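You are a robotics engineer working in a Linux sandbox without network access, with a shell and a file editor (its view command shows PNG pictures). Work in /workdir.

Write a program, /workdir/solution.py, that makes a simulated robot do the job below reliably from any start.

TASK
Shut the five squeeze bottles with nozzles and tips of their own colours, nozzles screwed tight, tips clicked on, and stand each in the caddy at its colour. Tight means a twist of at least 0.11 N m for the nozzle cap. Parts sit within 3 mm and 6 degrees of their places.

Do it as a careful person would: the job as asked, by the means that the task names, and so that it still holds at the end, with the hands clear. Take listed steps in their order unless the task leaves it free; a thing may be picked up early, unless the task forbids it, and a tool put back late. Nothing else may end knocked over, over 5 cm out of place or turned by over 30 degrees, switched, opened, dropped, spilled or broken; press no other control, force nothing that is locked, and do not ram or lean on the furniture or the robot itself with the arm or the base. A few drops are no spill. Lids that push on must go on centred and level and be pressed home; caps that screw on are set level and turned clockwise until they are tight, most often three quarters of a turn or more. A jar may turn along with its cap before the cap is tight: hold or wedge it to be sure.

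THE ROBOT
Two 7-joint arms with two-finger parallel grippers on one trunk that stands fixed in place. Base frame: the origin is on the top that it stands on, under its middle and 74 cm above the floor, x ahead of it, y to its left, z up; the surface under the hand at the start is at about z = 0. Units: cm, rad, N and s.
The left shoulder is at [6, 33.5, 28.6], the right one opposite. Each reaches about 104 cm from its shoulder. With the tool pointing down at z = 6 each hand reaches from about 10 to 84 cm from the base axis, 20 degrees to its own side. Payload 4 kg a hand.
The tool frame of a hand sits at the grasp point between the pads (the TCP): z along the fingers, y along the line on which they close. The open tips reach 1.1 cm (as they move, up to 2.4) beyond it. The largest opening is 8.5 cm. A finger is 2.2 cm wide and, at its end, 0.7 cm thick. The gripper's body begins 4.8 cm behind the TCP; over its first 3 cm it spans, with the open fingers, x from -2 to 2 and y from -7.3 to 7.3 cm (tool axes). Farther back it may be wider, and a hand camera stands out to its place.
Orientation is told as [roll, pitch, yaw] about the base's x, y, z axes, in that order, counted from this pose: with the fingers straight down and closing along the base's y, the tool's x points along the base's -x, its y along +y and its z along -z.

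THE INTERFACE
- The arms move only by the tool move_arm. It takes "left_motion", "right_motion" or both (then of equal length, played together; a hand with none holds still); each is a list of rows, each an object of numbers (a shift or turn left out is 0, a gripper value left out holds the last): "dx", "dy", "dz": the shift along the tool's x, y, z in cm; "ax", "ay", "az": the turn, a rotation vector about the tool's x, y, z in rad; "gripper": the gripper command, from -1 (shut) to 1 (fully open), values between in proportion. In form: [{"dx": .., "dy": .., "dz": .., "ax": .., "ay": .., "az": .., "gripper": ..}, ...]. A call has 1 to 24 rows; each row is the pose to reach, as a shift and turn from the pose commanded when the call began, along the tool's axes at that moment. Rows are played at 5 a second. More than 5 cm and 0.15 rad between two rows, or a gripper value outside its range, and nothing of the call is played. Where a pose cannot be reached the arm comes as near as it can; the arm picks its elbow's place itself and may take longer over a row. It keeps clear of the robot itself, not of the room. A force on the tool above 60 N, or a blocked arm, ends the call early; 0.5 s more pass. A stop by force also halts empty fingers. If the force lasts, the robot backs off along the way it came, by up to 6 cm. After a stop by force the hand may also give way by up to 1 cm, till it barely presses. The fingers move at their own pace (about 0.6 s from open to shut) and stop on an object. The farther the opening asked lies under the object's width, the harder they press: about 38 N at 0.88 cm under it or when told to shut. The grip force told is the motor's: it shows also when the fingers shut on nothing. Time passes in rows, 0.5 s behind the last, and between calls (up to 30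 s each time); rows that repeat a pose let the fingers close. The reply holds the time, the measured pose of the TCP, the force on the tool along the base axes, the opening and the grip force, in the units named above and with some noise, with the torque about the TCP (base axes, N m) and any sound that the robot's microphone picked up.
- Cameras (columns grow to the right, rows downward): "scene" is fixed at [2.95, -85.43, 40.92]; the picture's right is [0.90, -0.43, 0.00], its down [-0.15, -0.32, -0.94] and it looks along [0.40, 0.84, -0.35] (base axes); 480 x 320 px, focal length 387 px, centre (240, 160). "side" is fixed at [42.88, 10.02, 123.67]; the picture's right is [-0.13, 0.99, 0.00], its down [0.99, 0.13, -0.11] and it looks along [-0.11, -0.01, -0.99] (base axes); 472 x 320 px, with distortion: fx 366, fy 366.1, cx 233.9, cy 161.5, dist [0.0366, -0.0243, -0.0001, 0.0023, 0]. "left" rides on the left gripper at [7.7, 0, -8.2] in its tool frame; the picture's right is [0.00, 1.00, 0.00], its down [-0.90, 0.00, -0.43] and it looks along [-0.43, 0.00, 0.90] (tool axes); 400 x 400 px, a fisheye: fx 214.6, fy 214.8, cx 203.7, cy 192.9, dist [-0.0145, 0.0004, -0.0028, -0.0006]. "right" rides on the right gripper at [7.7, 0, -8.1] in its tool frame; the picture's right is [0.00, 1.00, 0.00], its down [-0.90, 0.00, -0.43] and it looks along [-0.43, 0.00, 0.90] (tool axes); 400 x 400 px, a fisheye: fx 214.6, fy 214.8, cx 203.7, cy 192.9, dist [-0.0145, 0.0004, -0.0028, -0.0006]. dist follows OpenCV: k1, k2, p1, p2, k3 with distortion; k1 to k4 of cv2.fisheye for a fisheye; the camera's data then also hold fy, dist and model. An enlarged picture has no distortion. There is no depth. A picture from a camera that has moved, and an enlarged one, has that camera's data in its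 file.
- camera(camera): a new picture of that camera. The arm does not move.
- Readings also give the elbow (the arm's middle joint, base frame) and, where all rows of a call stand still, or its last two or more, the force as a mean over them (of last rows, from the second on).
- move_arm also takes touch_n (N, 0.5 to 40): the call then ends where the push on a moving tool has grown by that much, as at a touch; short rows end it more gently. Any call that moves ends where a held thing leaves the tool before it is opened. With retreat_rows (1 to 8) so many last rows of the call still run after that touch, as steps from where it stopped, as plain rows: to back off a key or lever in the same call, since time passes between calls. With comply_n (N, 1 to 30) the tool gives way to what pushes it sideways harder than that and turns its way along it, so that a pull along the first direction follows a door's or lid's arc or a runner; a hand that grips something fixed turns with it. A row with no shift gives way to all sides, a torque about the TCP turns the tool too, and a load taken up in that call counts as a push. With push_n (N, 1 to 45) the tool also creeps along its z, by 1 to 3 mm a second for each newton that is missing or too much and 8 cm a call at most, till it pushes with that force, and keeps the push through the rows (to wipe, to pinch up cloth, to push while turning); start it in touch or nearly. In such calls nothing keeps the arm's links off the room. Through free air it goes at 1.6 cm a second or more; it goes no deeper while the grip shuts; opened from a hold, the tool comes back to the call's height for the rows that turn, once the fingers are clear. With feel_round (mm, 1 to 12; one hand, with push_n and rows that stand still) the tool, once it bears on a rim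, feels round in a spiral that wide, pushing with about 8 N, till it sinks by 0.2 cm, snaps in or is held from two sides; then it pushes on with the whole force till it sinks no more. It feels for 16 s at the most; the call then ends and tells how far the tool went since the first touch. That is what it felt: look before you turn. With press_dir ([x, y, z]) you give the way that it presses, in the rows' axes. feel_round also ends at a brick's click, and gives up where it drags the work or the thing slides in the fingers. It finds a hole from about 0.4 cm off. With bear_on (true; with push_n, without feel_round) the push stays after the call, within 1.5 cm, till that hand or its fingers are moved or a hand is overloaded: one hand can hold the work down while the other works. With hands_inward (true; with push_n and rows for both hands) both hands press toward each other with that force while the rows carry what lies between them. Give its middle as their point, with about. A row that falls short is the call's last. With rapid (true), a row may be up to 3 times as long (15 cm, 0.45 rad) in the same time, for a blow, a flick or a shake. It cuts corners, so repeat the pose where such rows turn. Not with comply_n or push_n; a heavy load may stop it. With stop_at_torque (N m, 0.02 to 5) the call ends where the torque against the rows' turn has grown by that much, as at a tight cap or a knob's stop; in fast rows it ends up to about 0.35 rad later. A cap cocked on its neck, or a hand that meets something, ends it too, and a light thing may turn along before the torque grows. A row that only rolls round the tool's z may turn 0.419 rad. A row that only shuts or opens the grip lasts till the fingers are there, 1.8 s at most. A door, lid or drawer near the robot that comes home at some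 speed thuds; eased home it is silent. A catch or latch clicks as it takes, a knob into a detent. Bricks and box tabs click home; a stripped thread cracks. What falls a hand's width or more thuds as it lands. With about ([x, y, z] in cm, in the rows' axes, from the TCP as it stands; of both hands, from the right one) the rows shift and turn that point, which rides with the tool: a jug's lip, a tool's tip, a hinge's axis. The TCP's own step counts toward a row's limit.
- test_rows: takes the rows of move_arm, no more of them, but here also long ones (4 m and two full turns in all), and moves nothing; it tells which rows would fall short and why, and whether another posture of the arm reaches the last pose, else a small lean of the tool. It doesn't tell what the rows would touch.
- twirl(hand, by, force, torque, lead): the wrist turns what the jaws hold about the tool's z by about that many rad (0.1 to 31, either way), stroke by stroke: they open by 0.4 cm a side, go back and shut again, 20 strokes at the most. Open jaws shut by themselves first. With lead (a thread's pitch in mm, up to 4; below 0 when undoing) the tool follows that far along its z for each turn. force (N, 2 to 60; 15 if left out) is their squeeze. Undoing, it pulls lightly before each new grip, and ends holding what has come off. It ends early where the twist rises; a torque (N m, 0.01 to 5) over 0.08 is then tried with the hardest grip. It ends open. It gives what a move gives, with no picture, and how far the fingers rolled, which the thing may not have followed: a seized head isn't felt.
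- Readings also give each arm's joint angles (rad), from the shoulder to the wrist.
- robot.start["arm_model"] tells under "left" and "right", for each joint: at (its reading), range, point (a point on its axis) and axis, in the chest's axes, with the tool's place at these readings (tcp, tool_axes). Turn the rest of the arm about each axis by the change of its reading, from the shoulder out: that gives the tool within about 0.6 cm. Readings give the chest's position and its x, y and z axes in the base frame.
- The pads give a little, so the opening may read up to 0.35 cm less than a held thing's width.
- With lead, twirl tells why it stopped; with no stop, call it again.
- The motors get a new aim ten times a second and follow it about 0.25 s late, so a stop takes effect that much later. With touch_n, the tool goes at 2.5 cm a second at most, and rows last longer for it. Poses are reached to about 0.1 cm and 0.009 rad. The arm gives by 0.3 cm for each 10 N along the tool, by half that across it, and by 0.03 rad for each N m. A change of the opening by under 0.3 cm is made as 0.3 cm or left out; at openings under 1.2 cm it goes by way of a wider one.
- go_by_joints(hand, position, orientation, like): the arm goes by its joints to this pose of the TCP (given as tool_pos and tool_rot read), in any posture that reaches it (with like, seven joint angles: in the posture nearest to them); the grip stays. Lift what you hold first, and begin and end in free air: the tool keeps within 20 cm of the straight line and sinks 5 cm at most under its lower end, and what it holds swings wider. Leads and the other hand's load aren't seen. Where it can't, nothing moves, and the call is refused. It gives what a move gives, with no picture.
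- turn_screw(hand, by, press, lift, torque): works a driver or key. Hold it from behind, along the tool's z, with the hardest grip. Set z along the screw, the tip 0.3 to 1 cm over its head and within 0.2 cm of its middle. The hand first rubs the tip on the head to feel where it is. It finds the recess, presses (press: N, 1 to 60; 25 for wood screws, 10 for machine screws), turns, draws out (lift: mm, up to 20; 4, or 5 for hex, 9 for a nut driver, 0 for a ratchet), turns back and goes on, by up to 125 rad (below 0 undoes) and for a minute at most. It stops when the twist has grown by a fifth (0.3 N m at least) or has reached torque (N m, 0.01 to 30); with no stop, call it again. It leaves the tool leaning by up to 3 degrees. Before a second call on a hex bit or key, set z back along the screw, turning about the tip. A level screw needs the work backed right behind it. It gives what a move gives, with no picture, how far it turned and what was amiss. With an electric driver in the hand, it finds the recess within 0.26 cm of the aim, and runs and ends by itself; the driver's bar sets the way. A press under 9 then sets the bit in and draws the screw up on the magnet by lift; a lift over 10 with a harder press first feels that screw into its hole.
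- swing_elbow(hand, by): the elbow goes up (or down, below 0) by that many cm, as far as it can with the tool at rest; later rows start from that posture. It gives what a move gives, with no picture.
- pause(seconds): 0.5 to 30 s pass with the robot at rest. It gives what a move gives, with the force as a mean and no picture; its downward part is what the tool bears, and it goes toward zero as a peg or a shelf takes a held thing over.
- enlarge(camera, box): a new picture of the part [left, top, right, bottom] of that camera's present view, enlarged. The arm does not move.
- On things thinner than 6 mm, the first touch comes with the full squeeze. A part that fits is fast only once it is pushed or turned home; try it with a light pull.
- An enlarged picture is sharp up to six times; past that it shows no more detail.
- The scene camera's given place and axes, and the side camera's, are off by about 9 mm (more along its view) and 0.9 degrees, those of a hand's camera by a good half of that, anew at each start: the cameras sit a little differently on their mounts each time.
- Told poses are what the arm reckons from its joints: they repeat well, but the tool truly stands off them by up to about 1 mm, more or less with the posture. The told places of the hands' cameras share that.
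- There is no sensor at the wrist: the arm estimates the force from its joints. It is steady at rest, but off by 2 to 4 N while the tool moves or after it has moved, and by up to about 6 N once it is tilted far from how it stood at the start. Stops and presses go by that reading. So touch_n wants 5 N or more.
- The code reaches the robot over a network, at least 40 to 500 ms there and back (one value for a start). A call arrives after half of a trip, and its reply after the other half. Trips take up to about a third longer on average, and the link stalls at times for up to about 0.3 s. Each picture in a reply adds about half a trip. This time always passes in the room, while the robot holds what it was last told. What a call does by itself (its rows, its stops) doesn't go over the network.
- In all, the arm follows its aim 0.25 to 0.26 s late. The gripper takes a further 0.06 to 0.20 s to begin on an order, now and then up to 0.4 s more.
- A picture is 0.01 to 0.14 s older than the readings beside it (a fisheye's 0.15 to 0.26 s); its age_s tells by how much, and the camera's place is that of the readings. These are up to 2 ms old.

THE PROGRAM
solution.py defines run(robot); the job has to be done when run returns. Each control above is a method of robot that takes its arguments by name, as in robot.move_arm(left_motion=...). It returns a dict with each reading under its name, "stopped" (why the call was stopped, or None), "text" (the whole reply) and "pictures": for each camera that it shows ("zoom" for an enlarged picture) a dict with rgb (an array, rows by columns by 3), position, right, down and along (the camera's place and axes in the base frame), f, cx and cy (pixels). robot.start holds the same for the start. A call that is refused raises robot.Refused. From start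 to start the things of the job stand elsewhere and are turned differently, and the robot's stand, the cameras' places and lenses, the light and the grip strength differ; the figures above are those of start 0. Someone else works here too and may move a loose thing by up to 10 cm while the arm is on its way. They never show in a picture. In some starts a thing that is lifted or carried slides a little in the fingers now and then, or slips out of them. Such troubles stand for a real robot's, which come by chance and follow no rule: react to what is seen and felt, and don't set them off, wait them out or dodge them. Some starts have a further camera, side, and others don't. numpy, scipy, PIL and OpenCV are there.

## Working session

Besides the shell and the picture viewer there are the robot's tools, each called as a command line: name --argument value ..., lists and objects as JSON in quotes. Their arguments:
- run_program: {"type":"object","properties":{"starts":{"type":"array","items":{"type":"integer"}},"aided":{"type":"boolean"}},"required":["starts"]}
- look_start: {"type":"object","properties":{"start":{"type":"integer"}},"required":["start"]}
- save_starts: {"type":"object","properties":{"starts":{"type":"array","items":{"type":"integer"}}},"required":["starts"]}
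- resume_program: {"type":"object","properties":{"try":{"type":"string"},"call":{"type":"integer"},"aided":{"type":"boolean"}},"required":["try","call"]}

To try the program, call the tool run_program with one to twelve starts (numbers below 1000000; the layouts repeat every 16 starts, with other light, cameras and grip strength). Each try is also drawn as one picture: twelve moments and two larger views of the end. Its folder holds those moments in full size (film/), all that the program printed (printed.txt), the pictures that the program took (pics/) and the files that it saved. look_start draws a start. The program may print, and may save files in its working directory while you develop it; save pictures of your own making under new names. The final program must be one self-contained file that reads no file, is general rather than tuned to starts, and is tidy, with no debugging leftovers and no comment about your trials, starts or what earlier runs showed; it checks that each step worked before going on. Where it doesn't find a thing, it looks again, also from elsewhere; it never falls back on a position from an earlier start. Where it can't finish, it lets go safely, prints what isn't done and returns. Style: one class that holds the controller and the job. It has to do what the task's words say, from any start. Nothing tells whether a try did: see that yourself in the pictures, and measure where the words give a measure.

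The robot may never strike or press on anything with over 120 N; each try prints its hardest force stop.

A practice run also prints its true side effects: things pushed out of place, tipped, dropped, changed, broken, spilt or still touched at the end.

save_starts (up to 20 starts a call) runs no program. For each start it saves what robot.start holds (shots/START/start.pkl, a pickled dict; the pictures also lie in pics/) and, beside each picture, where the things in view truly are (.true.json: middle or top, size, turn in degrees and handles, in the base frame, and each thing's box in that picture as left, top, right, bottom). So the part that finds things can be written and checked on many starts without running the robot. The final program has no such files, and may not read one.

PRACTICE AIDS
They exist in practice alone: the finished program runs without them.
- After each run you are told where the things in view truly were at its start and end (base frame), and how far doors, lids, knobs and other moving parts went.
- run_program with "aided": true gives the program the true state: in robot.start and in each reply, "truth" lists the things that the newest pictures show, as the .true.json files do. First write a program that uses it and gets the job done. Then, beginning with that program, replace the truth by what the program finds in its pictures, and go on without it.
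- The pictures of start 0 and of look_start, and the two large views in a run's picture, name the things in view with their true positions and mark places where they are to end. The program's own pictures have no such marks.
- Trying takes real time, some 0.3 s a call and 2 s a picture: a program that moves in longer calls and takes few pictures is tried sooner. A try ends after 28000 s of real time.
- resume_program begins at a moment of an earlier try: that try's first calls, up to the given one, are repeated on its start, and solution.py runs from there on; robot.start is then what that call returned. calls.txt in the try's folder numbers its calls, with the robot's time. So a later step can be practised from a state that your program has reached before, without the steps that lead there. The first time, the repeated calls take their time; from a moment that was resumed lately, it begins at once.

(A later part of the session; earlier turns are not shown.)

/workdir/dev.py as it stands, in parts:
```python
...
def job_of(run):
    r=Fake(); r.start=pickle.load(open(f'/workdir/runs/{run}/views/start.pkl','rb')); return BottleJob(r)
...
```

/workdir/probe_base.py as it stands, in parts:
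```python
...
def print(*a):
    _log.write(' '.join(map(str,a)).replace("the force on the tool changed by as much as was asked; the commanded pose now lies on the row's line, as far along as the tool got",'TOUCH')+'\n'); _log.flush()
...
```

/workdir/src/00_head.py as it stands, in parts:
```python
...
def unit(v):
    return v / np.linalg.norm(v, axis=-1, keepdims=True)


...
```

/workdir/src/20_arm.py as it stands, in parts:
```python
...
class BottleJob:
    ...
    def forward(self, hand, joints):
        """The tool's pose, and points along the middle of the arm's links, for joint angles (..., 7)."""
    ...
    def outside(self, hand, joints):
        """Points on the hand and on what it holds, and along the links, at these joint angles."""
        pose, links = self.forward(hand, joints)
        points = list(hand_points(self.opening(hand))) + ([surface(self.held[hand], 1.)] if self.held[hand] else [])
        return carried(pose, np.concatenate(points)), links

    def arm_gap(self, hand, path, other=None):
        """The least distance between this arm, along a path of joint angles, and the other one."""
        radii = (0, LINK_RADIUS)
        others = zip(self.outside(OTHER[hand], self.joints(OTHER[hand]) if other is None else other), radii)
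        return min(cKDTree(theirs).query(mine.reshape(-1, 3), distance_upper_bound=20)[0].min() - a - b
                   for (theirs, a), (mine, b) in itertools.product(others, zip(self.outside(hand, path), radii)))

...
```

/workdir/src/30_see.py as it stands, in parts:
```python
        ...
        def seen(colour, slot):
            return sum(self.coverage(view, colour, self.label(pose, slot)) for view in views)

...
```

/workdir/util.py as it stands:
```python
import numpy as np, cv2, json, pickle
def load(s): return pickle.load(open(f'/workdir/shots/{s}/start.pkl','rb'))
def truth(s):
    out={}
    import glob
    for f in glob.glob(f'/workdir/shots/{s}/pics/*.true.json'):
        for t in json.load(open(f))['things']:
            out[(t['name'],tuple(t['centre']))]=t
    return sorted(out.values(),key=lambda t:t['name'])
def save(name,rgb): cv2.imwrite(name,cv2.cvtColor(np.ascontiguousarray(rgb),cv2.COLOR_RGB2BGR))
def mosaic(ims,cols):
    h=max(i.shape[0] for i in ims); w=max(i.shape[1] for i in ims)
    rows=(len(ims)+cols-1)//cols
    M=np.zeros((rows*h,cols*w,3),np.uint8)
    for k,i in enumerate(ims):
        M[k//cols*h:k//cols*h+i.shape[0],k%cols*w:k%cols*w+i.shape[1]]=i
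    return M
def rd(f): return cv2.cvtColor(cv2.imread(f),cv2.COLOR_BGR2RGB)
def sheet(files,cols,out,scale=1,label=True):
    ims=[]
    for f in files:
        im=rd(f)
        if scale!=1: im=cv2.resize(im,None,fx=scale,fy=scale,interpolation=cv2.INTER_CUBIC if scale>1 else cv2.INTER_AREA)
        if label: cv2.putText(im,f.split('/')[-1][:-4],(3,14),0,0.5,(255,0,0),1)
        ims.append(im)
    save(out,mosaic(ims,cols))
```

```bash
cd /workdir; cat src/50_job.py; cat src/90_debug.py
```

```text
    # ------------------------------------------------------------------ work on the bottle in the left hand

    def plan_beside_left(self, held, point, up, offsets, opening, wound_back=False):
        """Poses of the right hand that put its load at the point, shifted by each offset, clear of the holding left hand.

        A wrist that is wound back has room for a long clockwise turn.
        """
        holding = self.joints('left') if self.left_is_ready() else self.postures('left', [HOLD_POSE])[0][0]
        options = []
        for spin in np.arange(24) * np.pi / 12:
            pose = self.placing(held, point, up, spin)
            poses = [shifted(pose, offset * up) for offset in offsets]
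            joints, costs = self.postures('right', poses)
            if len(joints) and self.hand_room(np.array(poses), opening).min() > 1:
                camera = unit((carried(pose, LENS[None])[0] - point) * [1, 1, 0])
                options.append((costs[0] + 1.5 * abs(camera @ HOLD_POSE[:3, 2]) ** 2 + 3 * wound_back * max(0, 2.1 - joints[0, 6]), spin, poses))
        theirs = cKDTree(carried(self.forward('left', holding)[0], np.concatenate(hand_points(5.5))))
        for _, _, poses in sorted(options, key=lambda option: option[:2]):
            if theirs.query(carried(np.array(poses), np.concatenate(hand_points(opening))).reshape(-1, 3))[0].min() > .65:
                return poses
        return None

    def left_is_ready(self):
        return np.linalg.norm(self.error_to('left', HOLD_POSE)[0]) < 3

    def present_bottle(self):
        if not self.left_is_ready():
            self.travel('left', [HOLD_POSE], together=True)

    def expected_bottle(self):
        return self.load('left') if self.left_is_ready() else moved(self.held['left'], HOLD_POSE)

    def look_with_both(self, point, radius):
        return [self.close_view(hand, point, radius) for hand in HANDS]

    def fit_to_both(self, things, views, leeways):
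        """The things as the right hand is to find them."""
        fitted, share = self.track(things, views, leeways, camera_leeway=.12)
        if share < .35:
            raise Setback(f'the {things[0].colour} bottle does not look as it should')
        return fitted

    def look_at_work(self):
        """Looks at the bottle in the left hand; gives the part that the right hand holds over it, or else its topmost part.

        The pads keep the bottle's middle in place, but it may turn between them.
        """
        bottle, part = self.load('left'), self.held['right'] and self.load('right')
        mounted, leeways = bottle.mounted, [(.04, .2, .015), (.2, .2, .03)]
        views = self.look_with_both(bottle.base + 11.5 * bottle.axis, 6)
        if part:
            bottle, part = self.fit_to_both([bottle, part], views, leeways)
        else:
            bottle, = self.fit_to_both([bottle], views, [(.04, .2, .04)])
            if mounted:
                bottle, part = self.fit_to_both(taken_apart(bottle), views, leeways)
        bottle.mounted = mounted
        self.take_hold('left', bottle)
        if mounted and not self.held['right']:
            height, aside = off_axis(part.base, bottle)
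            found, sought = self.edges(views[0], [part], .15)
            if len(found) < .3 * sought or np.linalg.norm(aside) > .6 or abs(height - mounted[-1][1]) > 1.2:
                if mounted[-1] in (LOOSE_NOZZLE, LOOSE_TIP):
                    self.part_fell_off(self.held['left'], WORK_FOOT)
                raise Setback(f'the {part.colour} {part.kind} is not on the bottle')
        return part

    def hold_up(self, colour):
        """The right hand fetches the bottle and hands it to the left one."""
        def handover(hand, held):
            return -.75 > held.axis[2] and self.plan_beside_left(held, WORK_FOOT, UP, (0, 8), 5.6)

        key = 'bottle', colour
        if not (stands(self.things[key]) and self.pick(['right'], key, handover)):
            return self.rearrange(key)
        poses = self.plan_beside_left(self.held['right'], WORK_FOOT, UP, (0, 8), 5.6)
        if not poses:
            raise Setback('the bottle cannot be handed over')
        self.travel('right', poses)
        self.travel('left', [backed(HOLD_POSE, 7), HOLD_POSE], together=True)
        self.grip('left', 7)
        for back in (4, 0):
            bottle = self.load('right')
            bottle, = self.fit_to_both([bottle], self.look_with_both(middle(bottle) + bottle.axis, 9), [(.1, .1, .015)])
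            self.take_hold('right', bottle)
            if angle_between(bottle.axis, UP) > .05 or np.linalg.norm(bottle.base - WORK_FOOT) > .15:
                self.go('right', self.aligned('right', WORK_FOOT, UP), .1)
            self.go('left', backed(HOLD_POSE, back), .1)
        if not self.close_on('left', 2 * RADIUS['bottle']):
            raise Setback('the left hand did not get the bottle')
        self.take_hold('left', self.load('right'))
        self.held['right'], self.at_work = None, True
        self.grip('right', self.opening('right') + 1.5)
        self.go('right', backed(self.tool('right'), 8))
        self.look_at_work()

    def aligned(self, hand, point, up):
        """The nearest tool pose that has the load's base at the point and its axis along up."""
        load = self.load(hand)
        rotation = turn_between(load.axis, up)
        return pose_of(point - rotation @ load.base, rotation) @ self.tool(hand)

    def mount(self, state, colour):
        """Sets a nozzle on the bottle's neck, or a tip on the nozzle's spout, and lets go."""
        kind, seat = state
        mouth = LENGTH['bottle'] if kind == 'nozzle' else TIGHT_NOZZLE[1] + LENGTH['nozzle']
        opening = 2 * RADIUS[kind] + 1.4

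        def plan(held):
            bottle = self.expected_bottle()
            if held.axis[2] > .15 or abs(held.axis[1]) > .3:
                return None
            return self.plan_beside_left(held, bottle.base + seat * bottle.axis, bottle.axis, (11, mouth - seat + 1.5, 0), opening)

        if not self.pick(['right'], (kind, colour), lambda hand, held: plan(held)):
            return self.rearrange((kind, colour))
        poses = plan(self.held['right'])
        if not poses:
            raise Setback(f'the {kind} cannot be set on with this grasp')
        self.travel('right', poses, together=True)
        self.present_bottle()
        self.go('right', poses[1])
        for _ in range(3):
            self.line_up(mouth)
            bottle, self.snapped = self.load('left'), False
            if self.feel('right', self.aligned('right', bottle.base + (seat - .25) * bottle.axis, bottle.axis), .1) < .62 * (mouth - seat):
                break
            self.go('right', shifted(self.tool('right'), 1.5 * bottle.axis))
        else:
            raise Setback(f'the {colour} {kind} does not go on')
        self.held['right'] = None
        self.held['left'].mounted.append(CLICKED_TIP if self.snapped and kind == 'tip' else state)
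        self.grip('right', opening)
        self.go('right', shifted(self.tool('right'), 6 * bottle.axis))

    def line_up(self, mouth):
        """Brings the part in the right hand just over the mouth at that height on the bottle."""
        for _ in range(4):
            part = self.look_at_work()
            self.take_hold('right', part)
            bottle = self.load('left')
            along, aside = off_axis(part.base, bottle)
            if np.linalg.norm(aside) < .12 and along < mouth + 1 and angle_between(part.axis, bottle.axis) < .06:
                break
            self.go('right', self.aligned('right', bottle.base + (mouth + .55) * bottle.axis, bottle.axis), .06)

    def grasp_top(self, by_nozzle, wound_back=False):
        """The right hand takes hold of the bottle in the left one from above, by its nozzle or by its body."""
        def grasp(bottle, azimuth=0.):
            return self.from_top(thing_of('bottle', bottle.colour, bottle.base, bottle.axis,
                                          [TIGHT_NOZZLE] if by_nozzle else bottle.mounted), azimuth)

        bottle = self.expected_bottle()
        pose, width = grasp(bottle)
        poses = self.plan_beside_left(moved(bottle, np.linalg.inv(pose)), bottle.base, bottle.axis, (11, 6, 0), width + 1.8, wound_back)
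        if not poses:
            raise Setback('the right hand cannot reach the top of the bottle')
        self.travel('right', poses, together=True)
        self.present_bottle()
        self.grip('right', width + 1.8)
        self.go('right', poses[1])
        self.look_at_work()
        pose = grasp(self.load('left'), azimuth_of(self.tool('right')[:3, 0]))[0]
        self.go('right', backed(pose, 5), .08)
        if self.feel('right', pose, .4) > .3 or not self.close_on('right', width):
            raise Setback('the right hand did not get hold of the top of the bottle')

    def turn_nozzle(self, angle, rows, sink=0., **options):
        """Turns the right hand clockwise and follows the thread; tells why it was stopped, if it was."""
        motion = [{'az': turned, 'dz': sink + turned * THREAD_PITCH / (2 * np.pi)} for turned in np.linspace(0, angle, rows).tolist()]
        return self.call('move_arm', right_motion=motion, **options)['stopped']

    def twist(self):
        """The clockwise twist on the nozzle as both arms reckon it, apart from a constant error."""
        return (self.reading['right_moment'][2] - self.reading['left_moment'][2]) / 2

    def screw_on(self):
        """Turns the nozzle stroke by stroke, until it is felt to be tight and seen to be down the thread.

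        The wrist eases off after a stop, so a short last turn draws the nozzle up again.
        """
        for stroke in range(7):
            self.grasp_top(by_nozzle=True, wound_back=True)
            tight = stroke > 3
            if self.turn_nozzle(STROKE, 24, sink=.15, stop_at_torque=TIGHTENING_TORQUE):
                eased = self.twist()
                self.turn_nozzle(.25, 6)
                tight |= self.twist() - eased > .2
            self.grip('right', 2 * RADIUS['nozzle'] + 1.8)
            self.go('right', backed(self.tool('right'), 6))
            if tight:
                self.held['left'].mounted = [TIGHT_NOZZLE]
                nozzle, bottle = self.look_at_work(), self.load('left')
                if off_axis(nozzle.base, bottle)[0] < TIGHT_NOZZLE[1] + .2 and angle_between(nozzle.axis, bottle.axis) < .08:
                    return self.go('right', backed(self.tool('right'), 7))
                self.held['left'].mounted = [LOOSE_NOZZLE]
        raise Setback('the nozzle is not tight yet')

    def set_aside(self):
        """The right hand takes the bottle from the left one and stands it on the table."""
        self.grasp_top(by_nozzle=TIGHT_NOZZLE in self.held['left'].mounted)
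        self.take_hold('right', self.load('left'))
        self.held['left'], self.at_work = None, False
        self.grip('left', 7)
        self.go('left', backed(self.tool('left'), 7))
        self.put_down('right')

    # ------------------------------------------------------------------ work on the table

    def press_tip(self, colour):
        """Presses the tip with the shut fingers, harder step by step, until it clicks."""
        key = 'bottle', colour
        grasp = stands(self.things[key]) and self.approach(HANDS, key, lambda hand, held: held.axis[2] < -.99)
        if not grasp:
            return self.rearrange(key)
        hand, bottle = grasp.hand, self.things[key]
        if LOOSE_TIP not in bottle.mounted:
            return None
        contact = pose_of(bottle.base + (LOOSE_TIP[1] + LENGTH['tip'] + finger_reach(0)) * UP, grasp.pose[:3, :3])
        self.go(hand, backed(contact, 2), .08)
        self.grip(hand, 0)
        self.snapped = False
        self.feel(hand, backed(contact, -.7), .12)
        present = self.error_to(hand, contact)[0][2] > -.5
        for force in (14, 22, 30, 38, 45):
            if present and not self.snapped:
                self.call('move_arm', **{f'{hand}_motion': [{}] * 7}, push_n=force)
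        self.go(hand, backed(contact, 3))
        if not present:
            self.part_fell_off(bottle, bottle.base)
        if not self.snapped:
            raise Setback(f'the {colour} tip did not click')
        bottle.mounted[-1] = CLICKED_TIP

    def plan_standing(self, hand, held, colour):
        """Poses that take the held bottle from over the caddy down into its hole; None if there are none."""
        floor = self.seat(colour)
        options = []
        for spin in np.arange(24) * np.pi / 12:
            pose = self.placing(held, floor, UP, spin)
            poses = [shifted(pose, rise * UP) for rise in (17, 10, 4, 0)] + [backed(pose, 9)]
            room = [self.hand_room(np.array(poses + [backed(pose, 4)]), opening).min() > 0 for opening in (4.4, 5.2)]
            costs = self.postures(hand, poses)[1]
            if room[0] and len(costs):
                camera = unit((carried(pose, LENS[None])[0] - floor) * [1, 1, 0]) @ self.caddy.pose[:3, 1]
                options.append((costs[0] + abs(camera + .75) + (not room[1]), spin, poses))
        return min(options, key=lambda option: option[:2])[2] if options else None

    def seat(self, colour):
        return self.hole(self.caddy.pose, self.caddy.slots[colour]) - (CADDY_SIZE[2] - CADDY_FLOOR) * UP

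    def in_caddy(self, colour):
        key = 'bottle', colour
        if key in self.lost or key not in self.things:
            return False
        bottle = self.things[key]
        return CLICKED_TIP in bottle.mounted and bottle.axis[2] > .99 and np.linalg.norm(bottle.base - self.seat(colour)) < .8

    def sight_hole(self, hand, colour):
        """Sets the caddy's place right by the rim of this colour's hole; tells whether that hole is there."""
        hole = self.hole(self.caddy.pose, self.caddy.slots[colour])
        view = self.close_view(hand, hole, 7.5)
        origins, rays = self.rays(view, self.project(view, hole + HOLE_RADIUS * CIRCLE))
        bottles = [self.load(hand)] + [thing for key, thing in self.things.items() if key[0] == 'bottle' and key not in self.lost]
        ring = CIRCLE[np.min([ray_distance(origins, rays, b.base, b.axis, painted_pieces(b)) for b in bottles], 0) > .3]
        if len(ring) < 14:
            return False
        centre = hole
        for span, width in ((1.2, .25), (.2, .08)):
            centres = centre + np.array(list(itertools.product(*[np.linspace(-span, span, 21)] * 2, [0])))
            contrast = self.rim_contrast([view], centres, width, ring)
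            centre = centres[np.argmax(contrast)]
        pose = shifted(self.caddy.pose, centre - hole)
        if contrast.max() < .15 or self.coverage(view, colour, self.label(pose, self.caddy.slots[colour])) < .3:
            return False
        self.caddy.pose = pose
        return True

    def stand_in_caddy(self, colour):
        key = 'bottle', colour
        hand = stands(self.things[key]) and self.pick(HANDS, key, lambda hand, held: self.plan_standing(hand, held, colour))
        if not hand:
            return self.rearrange(key)
        poses = self.plan_standing(hand, self.held[hand], colour)
        if not poses:
            raise Setback('the hole cannot be reached with this grasp')
        self.travel(hand, poses)
        for rise in (11, 4):
            if not self.sight_hole(hand, colour):
                raise Setback(f'the {colour} hole is not where it was', self.seat(colour))
            self.check_load(hand)
            self.go(hand, self.aligned(hand, self.seat(colour) + rise * UP, UP), .06)
        target = self.aligned(hand, self.seat(colour) - .3 * UP, UP)
        if self.feel(hand, target, .2) > .6:
            self.call('move_arm', **{f'{hand}_motion': [{}] * 6}, push_n=12, feel_round=4, press_dir=(-self.tool(hand)[2, :3]).tolist())
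        if self.load(hand).base[2] > CADDY_FLOOR + .4:
            self.go(hand, shifted(self.tool(hand), 8 * UP))
            raise Setback(f'the {colour} bottle does not go into its hole', self.seat(colour))
        self.release(hand, 9)

    # ------------------------------------------------------------------ the job

    def advance(self, colour):
        """Takes the next step for this colour."""
        key = 'bottle', colour
        if self.at_work:
            mounted = self.held['left'].mounted
            if self.giving_up or len(mounted) == 2:
                self.set_aside()
            elif mounted == [LOOSE_NOZZLE]:
                self.screw_on()
            else:
                self.mount(LOOSE_TIP if mounted else LOOSE_NOZZLE, colour)
        elif key in self.lost:
            self.search(key)
        elif CLICKED_TIP in self.things[key].mounted:
            self.stand_in_caddy(colour)
        elif LOOSE_TIP in self.things[key].mounted:
            self.press_tip(colour)
        else:
            self.hold_up(colour)

    def among_things(self, hand):
        """Whether the fingers are down by the table or by the other hand's load."""
        tcp, other = self.tool(hand)[:3, 3], OTHER[hand]
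        return tcp[2] < 19 or bool(self.held[other] and np.linalg.norm(surface(self.load(other), 1.) - tcp, axis=1).min() < 5)

    def recover(self, setback):
        """Backs the empty hands off, takes stock, and puts down all but the bottle that is held for work."""
        for hand in HANDS:
            if not self.held[hand] and self.among_things(hand):
                self.grip(hand, min(self.opening(hand) + 1.2, FULL_OPENING))
                self.move(hand, backed(self.tool(hand), 7))
        if setback.place is not None:
            self.take_stock(setback.place)
        for hand in ('right', 'left'):
            if self.held[hand] and not (hand == 'left' and self.at_work):
                self.put_down(hand)

    def empty_hands(self):
        """The last resort: lowers each load from where it is until it rests, and lets go."""
        for hand in HANDS:
            with contextlib.suppress(Setback):
                while self.held[hand]:
                    if self.feel(hand, shifted(self.tool(hand), -5 * UP), .25) > .5:
                        self.release(hand, 7)

    def finish(self, colour):
        """Works on one colour until it is done, or too much has gone wrong with it."""
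        self.giving_up, setbacks, pending = False, 0, None
        for steps in range(50):
            try:
                if pending:
                    self.recover(pending)
                    pending = None
                if self.in_caddy(colour) or (self.giving_up and not self.at_work):
                    return
                self.advance(colour)
            except Setback as setback:
                print(f'{colour}: {setback}')
                setbacks, pending = setbacks + 1, setback
                self.giving_up |= isinstance(setback, OutOfReach)
            self.giving_up |= setbacks > 7 or steps > 35
            if setbacks > 12:
                break
        self.empty_hands()

    def run(self):
        try:
            self.first_look()
            for _ in range(3):
                for colour in self.order():
                    self.finish(colour)
                self.take_stock(self.caddy.pose[:3, 3])
                if not self.order():
                    break
                self.update(self.survey())
            for hand in HANDS:
                self.make_way(hand)
        except Setback as setback:
            print(f'stopped: {setback}')
        undone = self.order() if self.caddy else list(COLOURS)
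        print('not done: ' + ', '.join(undone) if undone else 'all five bottles are shut and stand in the caddy')

    def order(self):
        """The colours still to do; standing bottles and those near the middle come first, as they are in the way."""
        def priority(colour):
            bottle = self.things.get(('bottle', colour))
            if not bottle or ('bottle', colour) in self.lost:
                return np.inf
            return np.linalg.norm(bottle.base - WORK_FOOT) + 40 * (not stands(bottle))
        return sorted((colour for colour in COLOURS if not self.in_caddy(colour)), key=priority)


def run(robot):
    BottleJob(robot).run()


# ---- development only
import pickle, time, traceback, os
np.set_printoptions(precision=2, suppress=True, linewidth=220)
LOG = open('log.txt', 'w', buffering=1)
def log(*a): print(*a, file=LOG)
MAX_SETBACKS = 12
STATE = Record(quiet=False, setbacks=0, calls=0, truth={}, views=0, depth=0)
def show(t):
    return f'{t.kind[0]}:{t.colour} {t.base} {t.axis} {[h for _, h in t.mounted] or ""}' if t else 'None'
def truth_error(t):
    name = {'bottle': 'squeeze bottle', 'nozzle': 'nozzle cap', 'tip': 'tip cap'}[t.kind]
    c = t.base + t.axis * LENGTH[t.kind] / 2
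    tt = [u for u in STATE.truth if u['name'] == name]
    if not tt: return ''
    u = min(tt, key=lambda u: np.linalg.norm(c - u['centre']))
    return f' err {c - u["centre"]} tilt {u["tilt"]}'
def brief(v):
    if isinstance(v, Record) and hasattr(v, 'kind'): return show(v) + truth_error(v)
    if isinstance(v, Record) and hasattr(v, 'rgb'): return f'v{getattr(v, "number", "")}'
    if isinstance(v, Record): return '{' + ' '.join(f'{k}={brief(x)}' for k, x in vars(v).items() if k not in ('poses', 'origins', 'rays', 'pixel', 'from_left')) + '}'
    if isinstance(v, np.ndarray) and v.shape == (4, 4): return f'<{v[:3, 3]} x{v[:3, 0]} z{v[:3, 2]}>'
    if isinstance(v, np.ndarray) and v.size > 12: return 'array'
    if isinstance(v, (list, tuple)): return '[' + ', '.join(brief(x) for x in v) + ']'
    if isinstance(v, (float, np.floating)): return f'{v:.2f}'
    if callable(v): return ''
    return str(v)
def wrap(name, args=True, result=True):
    f = getattr(BottleJob, name)
    def g(self, *a, **k):
        head = f'{self.reading["clock"]:.0f}s #{STATE.calls} ' + ' ' * STATE.depth + name
        if args: log(head, brief(a)[1:-1][:args if args > 1 else 200])
        STATE.depth += 1
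        try: r = f(self, *a, **k)
        finally: STATE.depth -= 1
        if result and r is not None or result == 2: log(head, '->', brief(r))
        return r
    setattr(BottleJob, name, g)
for n in 'first_look survey search rearrange put_down hold_up mount screw_on set_aside press_tip stand_in_caddy take_stock empty_hands recover finish make_way release'.split(): wrap(n, 60, False)
for n in 'choose_grasp examine fit_to_both feel close_on sight_hole find_caddy'.split(): wrap(n, False, 2)
wrap('travel', 80, False)
_call = BottleJob.call
def call(self, control, **k):
    STATE.calls += 1
    try: r = _call(self, control, **k)
    except Setback as e:
        log(f'#{STATE.calls} refused' if isinstance(e, NoWay) else f'#{STATE.calls} !! {e}'); raise
    if r.get('truth'): STATE.truth = r['truth']
    if k.get('right_motion') and set(k['right_motion'][0]) == {'az', 'dz'}:
        log(f'#{STATE.calls} turn', self.last_moment, r['left_moment'][2], r['right_moment'][2], '%.2f' % self.twist(), r['right_tool_rot'][2], r['right_tool_pos'], (r['stopped'] or '')[:18])
    self.last_moment = self.reading['left_moment'][2]
    if r.get('heard') or control == 'twirl' or 'push_n' in k or (r.get('stopped') and 'touch_n' not in k):
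        log(f'{r["clock"]:.0f}s #{STATE.calls} ** {control}', k.get('push_n', ''), r.get('heard'), r.get('stopped'), r.get('fingers rolled', ''), r['right_tool_pos'], r['right_force'], r['right_moment'])
    return r
BottleJob.call = call
os.makedirs('views', exist_ok=True)
_gbj = BottleJob.go_by_joints
LEGS = open('legs.txt', 'w', buffering=1)
def gbj(self, hand, joints):
    row = [hand, self.joints(hand).tolist(), np.round(joints, 3).tolist(), self.joints(OTHER[hand]).tolist(), self.opening('left'), self.opening('right')]
    try: r = _gbj(self, hand, joints)
    except NoWay:
        print([0, STATE.calls] + row, file=LEGS); raise
    print([1, STATE.calls] + row + [self.joints(hand).tolist()], file=LEGS)
    return r
BottleJob.go_by_joints = gbj
def keep(name):
    f = getattr(BottleJob, name)
    def g(self, *a):
        v = f(self, *a); STATE.views += 1; v.number = STATE.views
        d = {k: x for k, x in vars(v).items() if k not in ('rgb', 'masks')}
        d['png'] = cv2.imencode('.png', v.rgb)[1]; d['truth'] = STATE.truth; d['lens'] = self.lens_error
        d['held'] = {h: self.held[h] and self.load(h) for h in HANDS}; d['things'] = self.things; d['caddy'] = self.caddy
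        pickle.dump(d, open(f'views/{v.number}.pkl', 'wb'))
        return v
    setattr(BottleJob, name, g)
keep('wide_view'); keep('close_view')
_fit = BottleJob.track
def fit(self, things, *a, **k):
    r = _fit(self, things, *a, **k)
    if not STATE.quiet: log(f'      fit v{STATE.views} share {r[1]:.2f}', *[f'{t.kind[0]} moved {middle(t) - middle(o)} {np.degrees(angle_between(t.axis, o.axis)):.1f}deg' for t, o in zip(r[0], things)])
    return r
BottleJob.track = fit
_examine = BottleJob.examine
def examine(self, *a):
    STATE.quiet = True
    try: return _examine(self, *a)
    finally: STATE.quiet = False
BottleJob.examine = examine
_update = BottleJob.update
def update(self, views):
    before = {k: t for k, t in self.things.items() if k not in self.lost}
    _update(self, views)
    for k, t in self.things.items():
        if k in self.lost: log('    lost', k)
        elif before.get(k) is not t: log('    found', show(t))
BottleJob.update = update
_advance = BottleJob.advance
def advance(self, colour):
    pickle.dump({k: v for k, v in vars(self).items() if k not in ('robot', 'heights', 'swollen', 'reading')}, open(f'views/state{STATE.calls}.pkl', 'wb'))
    try: _advance(self, colour)
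    except Setback as e:
        log('!! SETBACK', e); STATE.setbacks += 1
        if STATE.setbacks > MAX_SETBACKS: raise RuntimeError('too many setbacks')
        raise
BottleJob.advance = advance
def run(robot):
    job = BottleJob(robot)
    pickle.dump(robot.start, open('views/start.pkl', 'wb'))
    t = time.process_time()
    try: MAIN(job)
    except Exception as e: log(traceback.format_exc()); print('EXC', repr(e))
    print(f'clock {job.reading["clock"]:.0f} calls {STATE.calls} cpu {time.process_time() - t:.0f}')
MAIN = BottleJob.run
```

```bash
cd /workdir; ls runs | tail -12; cat lg.sh; cat dev.py; for s in 0 2 3 4 6 9 11 12; do echo == $s; grep -n -E "SETBACK|\*\* .*(blocked|force)|!!" runs/029_start$s/log.txt | cut -c1-150 | head -14; done
```

```text
028_start13
028_start5
028_start7
028_start8
029_start0
029_start11
029_start12
029_start2
029_start3
029_start4
029_start6
029_start9
#!/bin/bash
# lg.sh RUN [from-pattern] [max lines]
sed -n "/${2:-finish}/,\$p" runs/$1/log.txt | grep -vE '   travel |make_way|  found' | sed -E 's/ +/ /g; s/\[ /[/g' | cut -c1-${4:-260} | head -${3:-80}
import glob,pickle,time,sys
from util import save,mosaic
exec(''.join(open(f).read() for f in sorted(glob.glob('/workdir/src/[0-8]*.py'))))
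np.set_printoptions(precision=2,suppress=True,linewidth=220)
class Fake:
    Refused=KeyError
def data(f):
    D=pickle.load(open(f,'rb')); r=Fake(); r.start=D['start']; j=BottleJob(r)
    return j,[Record(**v) for v in D['wide']],[(t,[Record(**v) for v in vs]) for t,vs in D['close']],D['truth']
FILES=sorted(glob.glob('/workdir/runs/01[56]_*/data.pkl'))
def overlay(j,v,things,size=400,width=.25):
    im=v.rgb.copy(); k=size/len(im); im=cv2.resize(im,(size,size),interpolation=cv2.INTER_AREA if k<1 else cv2.INTER_CUBIC)
    if not hasattr(v,'hands'): v.hands=[]
    def dots(P,c):
        for p in ((j.project(v,P)+.5)*k).astype(int):
            if (p>=0).all() and (p<size).all(): im[p[1],p[0]]=c
    for col in {t.colour for t in things}:
        th=[t for t in things if t.colour==col]
        L,n=j.edges(v,th,width); dots(L[:,:3]+10*L[:,3:6],(0,255,0)); dots(j.silhouette(v,th)[0],(255,0,0))
    return im
import util
def view(run,n):
    d=pickle.load(open(f'/workdir/runs/{run}/views/{n}.pkl','rb')); d['rgb']=cv2.imdecode(d.pop('png'),1); d.pop('hsv',0); return Record(**d)
def job_of(run):
    r=Fake(); r.start=pickle.load(open(f'/workdir/runs/{run}/views/start.pkl','rb')); return BottleJob(r)
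def look(run,cached=True):
    import os
    j=job_of(run); V=[view(run,n) for n in range(1,15)]; j.survey=lambda: V
    f=f'/workdir/runs/{run}/cal.pkl'
    if cached and os.path.exists(f):
        j.lens_error,P=pickle.load(open(f,'rb')); j.calibrate=lambda v: P
    else:
        P=j.calibrate(V); pickle.dump((j.lens_error,P),open(f,'wb')); j.calibrate=lambda v: P
    j.first_look(); return j,V
def ortho(j,W):
    O=np.array([np.stack([j.from_above(v,v.rgb[...,k].astype('f4'),.9) for k in range(3)],-1) for v in W]); O[O.max(-1)<60]=np.nan
    with warnings.catch_warnings():
        warnings.simplefilter('ignore'); O=np.nan_to_num(np.nanmedian(O,0)).astype('u1')
    for lv,col in ((.5,(255,0,0)),(1.45,(0,0,255))):
        cv2.drawContours(O,cv2.findContours(np.uint8(j.furniture>lv),cv2.RETR_LIST,cv2.CHAIN_APPROX_NONE)[0],-1,col,1)
    return O[130:540,130:930]
NAME={'bottle': 'squeeze bottle', 'nozzle': 'nozzle cap', 'tip': 'tip cap'}
def state(run,n):
    j=job_of(run); vars(j).update(pickle.load(open(f'/workdir/runs/{run}/views/state{n}.pkl','rb'))); j.redraw(); return j
== 0
238:625s #407 ** move_arm  None stopped in row 1 (left hand): the arm was blocked (hand on the other arm); the commanded pose is now the measured one 
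239:!! SETBACK the right hand was stopped: stopped in row 1 (left hand): the arm was blocked (hand on the other arm); the commanded pose is now the me
746:!! SETBACK the left arm finds no way
822:!! SETBACK the left arm finds no way
896:!! SETBACK the left arm finds no way
== 2
396:!! SETBACK the right hand did not get the purple tip
510:!! SETBACK the pink nozzle cannot be grasped
715:!! SETBACK the left arm finds no way
735:!! SETBACK the left arm finds no way
755:!! SETBACK the left arm finds no way
775:!! SETBACK the left arm finds no way
795:!! SETBACK the left arm finds no way
815:!! SETBACK the left arm finds no way
835:!! SETBACK the left arm finds no way
855:!! SETBACK the left arm finds no way
907:!! SETBACK the pink nozzle cannot be grasped
== 3
46:#118 !! the teal bottle slipped out of the right hand
47:!! SETBACK the teal bottle slipped out of the right hand
220:#418 !! the orange bottle slipped out of the left hand
221:!! SETBACK the orange bottle slipped out of the left hand
446:!! SETBACK the right arm finds no way
696:!! SETBACK the left arm finds no way
771:!! SETBACK the left arm finds no way
841:!! SETBACK the left arm finds no way
== 4
167:621s #334 ** move_arm  None stopped in row 1 (right hand): the arm was blocked (hand on the other arm); the commanded pose is now the measured one
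168:!! SETBACK the right hand was stopped: stopped in row 1 (right hand): the arm was blocked (hand on the other arm); the commanded pose is now the m
210:!! SETBACK the right hand did not get the pink nozzle
568:!! SETBACK the left arm finds no way
642:#1063 !! the purple bottle slipped out of the right hand
643:!! SETBACK the purple bottle slipped out of the right hand
786:#1314 !! the purple bottle slipped out of the right hand
787:!! SETBACK the purple bottle slipped out of the right hand
848:!! SETBACK the left arm finds no way
920:!! SETBACK the left arm finds no way
== 6
399:960s #683 ** move_arm  None stopped in row 2 (right hand): the arm was blocked (hand on the other arm); the commanded pose is now the measured one
400:!! SETBACK the right hand was stopped: stopped in row 2 (right hand): the arm was blocked (hand on the other arm); the commanded pose is now the m
== 9
288:603s #427 ** move_arm  None stopped in row 1 (left hand): the arm was blocked (hand on the other arm); the commanded pose is now the measured one 
289:!! SETBACK the right hand was stopped: stopped in row 1 (left hand): the arm was blocked (hand on the other arm); the commanded pose is now the me
374:914s #610 ** move_arm  None stopped in row 1 (right hand): the force on the tool passed its limit at 68 N (the readings are from after the stop); 
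375:!! SETBACK the right hand was stopped: stopped in row 1 (right hand): the force on the tool passed its limit at 68 N (the readings are from after 
391:987s #669 ** move_arm  None stopped in row 1 (right hand): the force on the tool passed its limit at 62 N (the readings are from after the stop); 
392:!! SETBACK the right hand was stopped: stopped in row 1 (right hand): the force on the tool passed its limit at 62 N (the readings are from after 
406:1053s #725 ** move_arm  None stopped in row 1 (right hand): the force on the tool passed its limit at 62 N (the readings are from after the stop);
407:!! SETBACK the right hand was stopped: stopped in row 1 (right hand): the force on the tool passed its limit at 62 N (the readings are from after 
421:1119s #781 ** move_arm  None stopped in row 1 (right hand): the force on the tool passed its limit at 63 N (the readings are from after the stop);
422:!! SETBACK the right hand was stopped: stopped in row 1 (right hand): the force on the tool passed its limit at 63 N (the readings are from after 
436:1185s #836 ** move_arm  None stopped in row 3 (right hand): the force on the tool passed its limit at 60 N (the readings are from after the stop);
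437:!! SETBACK the right hand was stopped: stopped in row 3 (right hand): the force on the tool passed its limit at 60 N (the readings are from after 
451:1259s #895 ** move_arm  None stopped in row 1 (right hand): the force on the tool passed its limit at 61 N (the readings are from after the stop);
452:!! SETBACK the right hand was stopped: stopped in row 1 (right hand): the force on the tool passed its limit at 61 N (the readings are from after 
== 11
514:!! SETBACK no sure grasp on the pink bottle was found
795:!! SETBACK no sure grasp on the pink bottle was found
1100:!! SETBACK no sure grasp on the pink bottle was found
1405:!! SETBACK no sure grasp on the pink bottle was found
1686:!! SETBACK no sure grasp on the pink bottle was found
1991:!! SETBACK no sure grasp on the pink bottle was found
2296:!! SETBACK no sure grasp on the pink bottle was found
2577:!! SETBACK no sure grasp on the pink bottle was found
3863:!! SETBACK the left arm finds no way
4743:!! SETBACK the left arm finds no way
5123:!! SETBACK the left arm finds no way
== 12
197:549s #376 ** move_arm  None stopped in row 4 (right hand): the arm was blocked (hand on the other arm); the commanded pose is now the measured one
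198:!! SETBACK the right hand was stopped: stopped in row 4 (right hand): the arm was blocked (hand on the other arm); the commanded pose is now the m
207:553s #381 ** move_arm  None stopped in row 2 (right hand): the arm was blocked (hand on the other arm); the commanded pose is now the measured one
494:#893 !! the purple bottle slipped out of the right hand
495:!! SETBACK the purple bottle slipped out of the right hand
679:!! SETBACK the left arm finds no way
756:!! SETBACK the left arm finds no way
829:!! SETBACK the left arm finds no way
```

```bash
cd /workdir; p(){ sed -n "$2,$3p" runs/029_start$1/log.txt | sed -E 's/ +/ /g; s/\[ /[/g' | cut -c1-${4:-200}; }; echo ==0; p 0 228 240; echo ==4; p 4 160 168; echo ==6; p 6 392 400; echo ==9; p 9 281 289; echo ==12; p 12 190 208
```

```text
==0
607s #393 travel left, [<[34. 36. 30.] x[-0. -0. 1.] z[-0.42 -0.91 -0. ]>]
#396 refused
609s #396 make_way left, array
609s #396 travel left, [<[34. 36. 30.] x[-0. -0. 1.] z[-0.42 -0.91 -0. ]>]
#399 refused
612s #399 choose_grasp -> {hand=right pose=<[40.48 37.03 9.96] x[0.24 0.9 0.37] z[0.1 0.36 -0.93]> width=4.10 cost=1.24 opening=5.70}
612s #399 travel right, [<[39.31 32.69 21.09] x[0.24 0.9 0.37] z[0.1 0.36 -0.93]>, <[39.99 35
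612s #399 make_way left, array
612s #399 travel left, [<[34. 36. 30.] x[-0. -0. 1.] z[-0.42 -0.91 -0. ]>]
622s #405 examine -> b:orange [40.52 37.62 0.9 ] [0. 0. 1.] err [-0.08 0.02 0. ] tilt 0
625s #407 ** move_arm None stopped in row 1 (left hand): the arm was blocked (hand on the other arm); the commanded pose is now the measured one [39.55, 35.66, 15.92] [-0.3, -1.3, -1.3] [0.35, -0.03, 
!! SETBACK the right hand was stopped: stopped in row 1 (left hand): the arm was blocked (hand on the other arm); the commanded pose is now the measured one
625s #407 recover the right hand was stopped: stopped in row 1 (left hand): th
==4
608s #326 finish pink
608s #326 hold_up pink
608s #326 choose_grasp -> {hand=right pose=<[39.3 34.93 9.96] x[0.46 0.8 0.37] z[0.19 0.32 -0.93]> width=4.10 cost=1.03 opening=5.70}
608s #326 travel right, [<[37.05 31.04 21.09] x[0.46 0.8 0.37] z[0.19 0.32 -0.93]>, <[38.36 33
608s #326 make_way left, array
608s #326 travel left, [<[34. 36. 30.] x[-0. -0. 1.] z[-0.42 -0.91 -0. ]>]
616s #332 examine -> b:pink [39.29 35.2 0.9 ] [0. 0. 1.] err [-0.01 -0.1 0. ] tilt 0
621s #334 ** move_arm None stopped in row 1 (right hand): the arm was blocked (hand on the other arm); the commanded pose is now the measured one [38.59, 33.22, 16.42] [-2.2, 0.5, 4.0] [-0.65, 0.03, -
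!! SETBACK the right hand was stopped: stopped in row 1 (right hand): the arm was blocked (hand on the other arm); the commanded pose is now the measured one
==6
952s #673 travel left, [<[34. 36. 30.] x[-0. -0. 1.] z[-0.42 -0.91 -0. ]>]
#675 refused
953s #675 make_way left, array
953s #675 travel left, [<[34. 36. 30.] x[-0. -0. 1.] z[-0.42 -0.91 -0. ]>]
#681 refused
958s #681 make_way left, array
958s #681 travel left, [<[34. 36. 30.] x[-0. -0. 1.] z[-0.42 -0.91 -0. ]>]
960s #683 ** move_arm None stopped in row 2 (right hand): the arm was blocked (hand on the other arm); the commanded pose is now the measured one [28.19, 39.43, 20.4] [-1.8, -2.1, -1.1] [-0.04, -0.38,
!! SETBACK the right hand was stopped: stopped in row 2 (right hand): the arm was blocked (hand on the other arm); the commanded pose is now the measured one
==9
594s #419 travel left, [<[34. 36. 30.] x[-0. -0. 1.] z[-0.42 -0.91 -0. ]>]
#421 refused
595s #421 make_way left, array
595s #421 travel left, [<[34. 36. 30.] x[-0. -0. 1.] z[-0.42 -0.91 -0. ]>]
#423 refused
596s #423 make_way left, array
596s #423 travel left, [<[34. 36. 30.] x[-0. -0. 1.] z[-0.42 -0.91 -0. ]>]
603s #427 ** move_arm None stopped in row 1 (left hand): the arm was blocked (hand on the other arm); the commanded pose is now the measured one [30.61, 38.18, 21.19] [1.7, -0.7, -1.2] [0.26, 0.25, 0.
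!! SETBACK the right hand was stopped: stopped in row 1 (left hand): the arm was blocked (hand on the other arm); the commanded pose is now the measured one
==12
536s #367 choose_grasp -> {hand=right pose=<[41. 36.19 9.96] x[-0. -0.93 -0.37] z[0. 0.37 -0.93]> width=4.10 cost=0.91 opening=5.70}
539s #369 feel -> 0.12
542s #370 close_on -> True
 fit v64 share 0.76 b moved [-0.04 -0. 0.1 ] 0.5deg
546s #374 travel right, [<[31.35 -10.2 29.1 ] x[0.8 -0.46 -0.38] z[-0.33 0.19 -0.93]>, <[3
546s #374 make_way left, array
546s #374 travel left, [<[34. 36. 30.] x[-0. -0. 1.] z[-0.42 -0.91 -0. ]>]
549s #376 ** move_arm None stopped in row 4 (right hand): the arm was blocked (hand on the other arm); the commanded pose is now the measured one [40.62, 35.5, 16.2] [1.3, -0.3, -0.7] [-0.14, 0.25, -0
!! SETBACK the right hand was stopped: stopped in row 4 (right hand): the arm was blocked (hand on the other arm); the commanded pose is now the measured one
549s #376 recover the right hand was stopped: stopped in row 4 (right hand): t
549s #376 take_stock [40.62 35.5 16.2 ]
551s #377 travel left, [<[22.65 5.87 35.81] x[-0.87 -0.5 0.01] z[-0.01 -0. -1. ]>]
551s #377 make_way right, array
551s #377 travel right, [<[34. -36. 36.] x[-0.59 0.81 0. ] z[0. -0. -1.]>]
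#378 refused
#379 refused
#380 refused
553s #381 ** move_arm None stopped in row 2 (right hand): the arm was blocked (hand on the other arm); the commanded pose is now the measured one [40.74, 35.09, 16.59] [-0.1, -2.0, -3.2] [0.27, -0.01,
553s #381 recover the right hand was stopped: stopped in row 2 (right hand): t
```

```bash
cd /workdir; p(){ sed -n "$2,$3p" runs/029_start$1/log.txt | sed -E 's/ +/ /g; s/\[ /[/g' | cut -c1-${4:-200}; }; echo ==0; p 0 690 765 170
```

```text
==0
1822s #1171 set_aside 
1822s #1171 travel right, [<[30.89 -10.09 43.43] x[0.87 -0.5 0. ] z[0.01 0. -1. ]>, <[3
 fit v195 share 0.78 b moved [0.01 0.01 -0.13] 0.0deg
1832s #1179 fit_to_both -> [b:pink [31. -9.97 19.96] [-0.01 -0. 1. ] [9.65, 12.55] err [-0.03 0.11 0.06] tilt 1]
 fit v195 share 0.83 b moved [0. 0. 0.03] 0.1deg t moved [-0.04 -0. -0.04] 0.1deg
1832s #1179 fit_to_both -> [b:pink [31. -9.96 19.99] [-0. -0. 1.] [9.65] err [-0.02 0.11 0.09] tilt 1, t:pink [30.9 -10.02 32.47] [-0.01 -0. 1. ] err [-0.11 0.08 -0.08] t
1835s #1180 feel -> 0.08
1838s #1181 close_on -> True
1842s #1184 put_down right
1842s #1184 travel right, [<[26.08 -3.02 18.34] x[0.92 0.38 0.01] z[0.01 0. -1. ]>, <[26.08 -3
1842s #1184 make_way left, array
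1842s #1184 travel left, [<[34. 36. 30.] x[-0. -0. 1.] z[-0.42 -0.91 -0. ]>]
 fit v196 share 0.77 b moved [0.06 0.07 -0.05] 0.3deg
1852s #1190 travel right, [<[26. -3. 18.38] x[0.92 0.38 0. ] z[0. 0. -1.]>, <[26. -3. 12
1853s #1191 feel -> 0.13
1856s #1192 feel -> 1.24
1859s #1193 release right, 9
1862s #1195 press_tip pink
1862s #1195 choose_grasp -> {hand=right pose=<[26.03 -2.95 12.35] x[0.87 0.5 0. ] z[0. 0. -1.]> width=2.80 cost=0.08 opening=4.40}
1862s #1195 travel right, [<[26.03 -2.95 24.35] x[0.87 0.5 0. ] z[0. 0. -1.]>, <[26.03 -2.95 17
1866s #1199 examine -> b:pink [25.95 -2.87 0. ] [0. 0. 1.] [9.65, 12.55] err [-0.05 0.03 0. ] tilt 0
1869s #1202 examine -> b:pink [25.95 -2.87 0. ] [0. 0. 1.] [9.65, 12.55] err [-0.05 0.03 0. ] tilt 0
1869s #1202 choose_grasp -> {hand=right pose=<[25.93 -2.88 12.35] x[0.87 0.5 0. ] z[0. 0. -1.]> width=2.80 cost=0.09 opening=4.40}
1873s #1204 feel -> 0.77
1880s #1206 ** move_arm 14 snap None [26.08, -2.85, 16.73] [0.5, -2.0, 12.5] [0.07, 0.14, 0.08]
1882s #1208 stand_in_caddy pink
1882s #1208 choose_grasp -> {hand=right pose=<[25.93 -2.88 12.35] x[0.87 0.5 0. ] z[0. 0. -1.]> width=2.80 cost=0.07 opening=4.40}
1882s #1208 travel right, [<[25.93 -2.88 24.35] x[0.87 0.5 0. ] z[0. 0. -1.]>, <[25.93 -2.88 17
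1886s #1212 examine -> b:pink [25.97 -2.85 0. ] [0. 0. 1.] [9.65, 12.45] err [-0.03 0.05 0. ] tilt 0
1890s #1215 examine -> b:pink [25.97 -2.85 0. ] [0. 0. 1.] [9.65, 12.45] err [-0.03 0.05 0. ] tilt 0
1890s #1215 choose_grasp -> {hand=right pose=<[25.95 -2.86 12.35] x[0.87 0.5 0. ] z[0. 0. -1.]> width=2.80 cost=0.08 opening=4.40}
1893s #1218 feel -> 0.02
1897s #1219 close_on -> True
 fit v201 share 0.79 b moved [-0.01 0.09 0.03] 0.3deg
1901s #1223 travel right, [<[37.61 20.79 30.3 ] x[-0.71 0.71 -0. ] z[0. -0. -1.]>, <[37.61 20.79
1901s #1223 make_way left, array
1901s #1223 travel left, [<[34. 36. 30.] x[-0. -0. 1.] z[-0.42 -0.91 -0. ]>]
1912s #1227 sight_hole -> True
 fit v203 share 0.71 b moved [-0.05 0.04 -0.04] 0.2deg
1920s #1235 sight_hole -> True
 fit v205 share 0.68 b moved [-0.02 -0.01 0.03] 0.1deg
1928s #1243 feel -> 0.34
1933s #1244 release right, 9
1936s #1246 finish yellow
1936s #1246 hold_up yellow
1936s #1246 rearrange [bottle, yellow]
1936s #1246 choose_grasp -> {hand=left pose=<[17.48 64.06 2.67] x[-0.82 0.5 -0.26] z[0.22 -0.14 -0.97]> width=4.10 cost=1.06 opening=5.70}
1936s #1246 travel left, [<[14.83 65.68 14.26] x[-0.82 0.5 -0.26] z[0.22 -0.14 -0.97]>, <[16.38 
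1949s #1251 examine -> b:yellow [24.04 60.13 2.05] [-0.85 0.52 0. ] err [0.06 0.02 -0.05] tilt 90
1952s #1254 examine -> b:yellow [24.05 60.12 2.05] [-0.85 0.53 0. ] err [0.07 0.02 -0.05] tilt 90
1952s #1254 choose_grasp -> {hand=left pose=<[17.62 64.1 2.67] x[-0.82 0.51 -0.26] z[0.22 -0.14 -0.97]> width=4.10 cost=0.44 opening=5.70}
1954s #1255 feel -> 0.03
1958s #1256 close_on -> True
 fit v208 share 0.76 b moved [0.05 -0.03 0.06] 1.3deg
1962s #1260 put_down left, True
1962s #1260 travel left, [<[17.35 -18. 13.63] x[0.24 -0. 0.97] z[0.97 -0. -0.24]>, <[17
!! SETBACK the left arm finds no way
1962s #1260 recover the left arm finds no way
1962s #1260 put_down left
1962s #1260 travel left, [<[17.35 -18. 13.63] x[0.24 -0. 0.97] z[0.97 -0. -0.24]>, <[17
1962s #1260 recover the left arm finds no way
1962s #1260 put_down left
1962s #1260 travel left, [<[17.35 -18. 13.63] x[0.24 -0. 0.97] z[0.97 -0. -0.24]>, <[17
1962s #1260 recover the left arm finds no way
1962s #1260 put_down left
1962s #1260 travel left, [<[17.35 -18. 13.63] x[0.24 -0. 0.97] z[0.97 -0. -0.24]>, <[17
1962s #1260 recover the left arm finds no way
1962s #1260 put_down left
1962s #1260 travel left, [<[17.35 -18. 13.63] x[0.24 -0. 0.97] z[0.97 -0. -0.24]>, <[17
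1962s #1260 recover the left arm finds no way
1962s #1260 put_down left
1962s #1260 travel left, [<[17.35 -18. 13.63] x[0.24 -0. 0.97] z[0.97 -0. -0.24]>, <[17
1962s #1260 recover the left arm finds no way
1962s #1260 put_down left
1962s #1260 travel left, [<[17.35 -18. 13.63] x[0.24 -0. 0.97] z[0.97 -0. -0.24]>, <[17
1962s #1260 recover the left arm finds no way
```

```bash
cd /workdir; ls runs/029_start0 | head -20; grep -h -i "refus" runs/029_start*/calls.txt | cut -c1-50,200-500 | head -5; grep -h -i "refus" runs/029_start*/printed.txt | sort | uniq -c | sort -rn | head -5; grep -n "go_by_joints" runs/029_start0/calls.txt | sed -n 30,34p | cut -c1-400; cat runs/029_start*/legs.txt | cut -c1-2 | sort | uniq -c
```

```text
calls.txt
film
film.png
legs.txt
log.txt
pics
printed.txt
solution.py
views
267:267 451.1 s go_by_joints
269:269 455.8 s go_by_joints
288:288 481.2 s go_by_joints
301:301 500.9 s go_by_joints
303:303 504.1 s go_by_joints
    944 [0
   1465 [1
```

```bash
cd /workdir; cat > t32.py <<'E'
from dev import *
import ast
rows=[]
for s in (0,2,3,4,6,9,11,12):
    run=f'029_start{s}'; j=job_of(run); seen=set()
    for line in open(f'runs/{run}/legs.txt'):
        r=ast.literal_eval(line); ok,call,hand,a,b,o,ol,orr=r[:8]
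        key=(hand,tuple(np.round(a,1)),tuple(np.round(b,1)),ok)
        if key in seen: continue
        seen.add(key)
        a,b,o=map(np.array,(a,b,o))
        j.reading=dict(j.reading); j.reading['left_gripper_width']=ol; j.reading['right_gripper_width']=orr
        path=np.linspace(a,b,40); P,links=j.forward(hand,path); tcp=P[:,:3,3]
        chord=unit(tcp[-1]-tcp[0]+1e-6)
        dev=np.linalg.norm(np.cross(tcp-tcp[0],chord),axis=1).max()
        lin=np.linalg.norm(tcp-np.linspace(tcp[0],tcp[-1],40),axis=1).max()
        sink=tcp[[0,-1],2].min()-tcp[:,2].min()
        gap=j.arm_gap(hand,path,o); gap_end=j.arm_gap(hand,path[-1:],o)
        pts,_=j.outside(hand,path)
        mast=min(np.linalg.norm(pts[...,:2],axis=-1).min(),np.linalg.norm(links[...,:2],axis=-1).min()-4.8)
        base=np.linalg.norm(pts[...,:2]-j.shoulder[hand][:2],axis=-1).min()
        reached=np.abs(np.array(r[8])-b).max() if ok else np.nan
        rows.append((ok,s,call,hand,dev,lin,sink,gap,gap_end,mast,base,np.abs(b-a).max(),reached,a,b,o,tcp[0],tcp[-1],P[-1,:3,2]))
pickle.dump(rows,open('legs.pkl','wb'))
print(len(rows),sum(r[0] for r in rows))
A=np.array([r[4:13] for r in rows]); ok=np.array([r[0] for r in rows])==1
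for i,n in enumerate('dev lin sink gap gap_end mast base dq reached'.split()):
    print(n,'ok',np.nanpercentile(A[ok,i],[0,5,50,95,100]),'ref',np.percentile(A[~ok,i],[0,5,25,50,75,95,100]))
E
export OMP_NUM_THREADS=1 OPENBLAS_NUM_THREADS=1; python t32.py
```

```text
1539 1194
dev ok [ 0.04  0.33  2.9  11.78 17.57] ref [ 0.59  1.3   2.85  7.94  9.41 13.35 16.86]
lin ok [ 0.04  0.35  3.51 12.92 18.99] ref [ 0.79  1.38  2.86  8.23  9.96 14.48 18.16]
sink ok [0.   0.   0.   3.14 7.43] ref [0.   0.   0.   0.   0.   0.02 3.52]
gap ok [-1.1   4.21   nan   nan   nan] ref [-1.23  0.06  0.11  0.16  0.53   nan   nan]
gap_end ok [0.52 7.66  nan  nan  nan] ref [ 0.04  0.08  0.17  0.3  11.79   nan   nan]
mast ok [ 7.79 12.41 23.24 36.42 40.37] ref [ 1.78  7.65 11.43 14.18 18.47 31.43 31.73]
base ok [ 2.1  11.82 24.46 34.33 54.44] ref [17.17 19.04 24.59 29.37 41.3  47.06 48.66]
dq ok [0.12 0.5  1.14 4.5  5.65] ref [0.32 0.58 1.04 1.77 2.37 4.15 5.23]
reached ok [0.   0.01 0.04 0.16 0.99] ref [nan nan nan nan nan nan nan]
numpy/lib/_function_base_impl.py:4671: RuntimeWarning: invalid value encountered in subtract
  diff_b_a = subtract(b, a)
```

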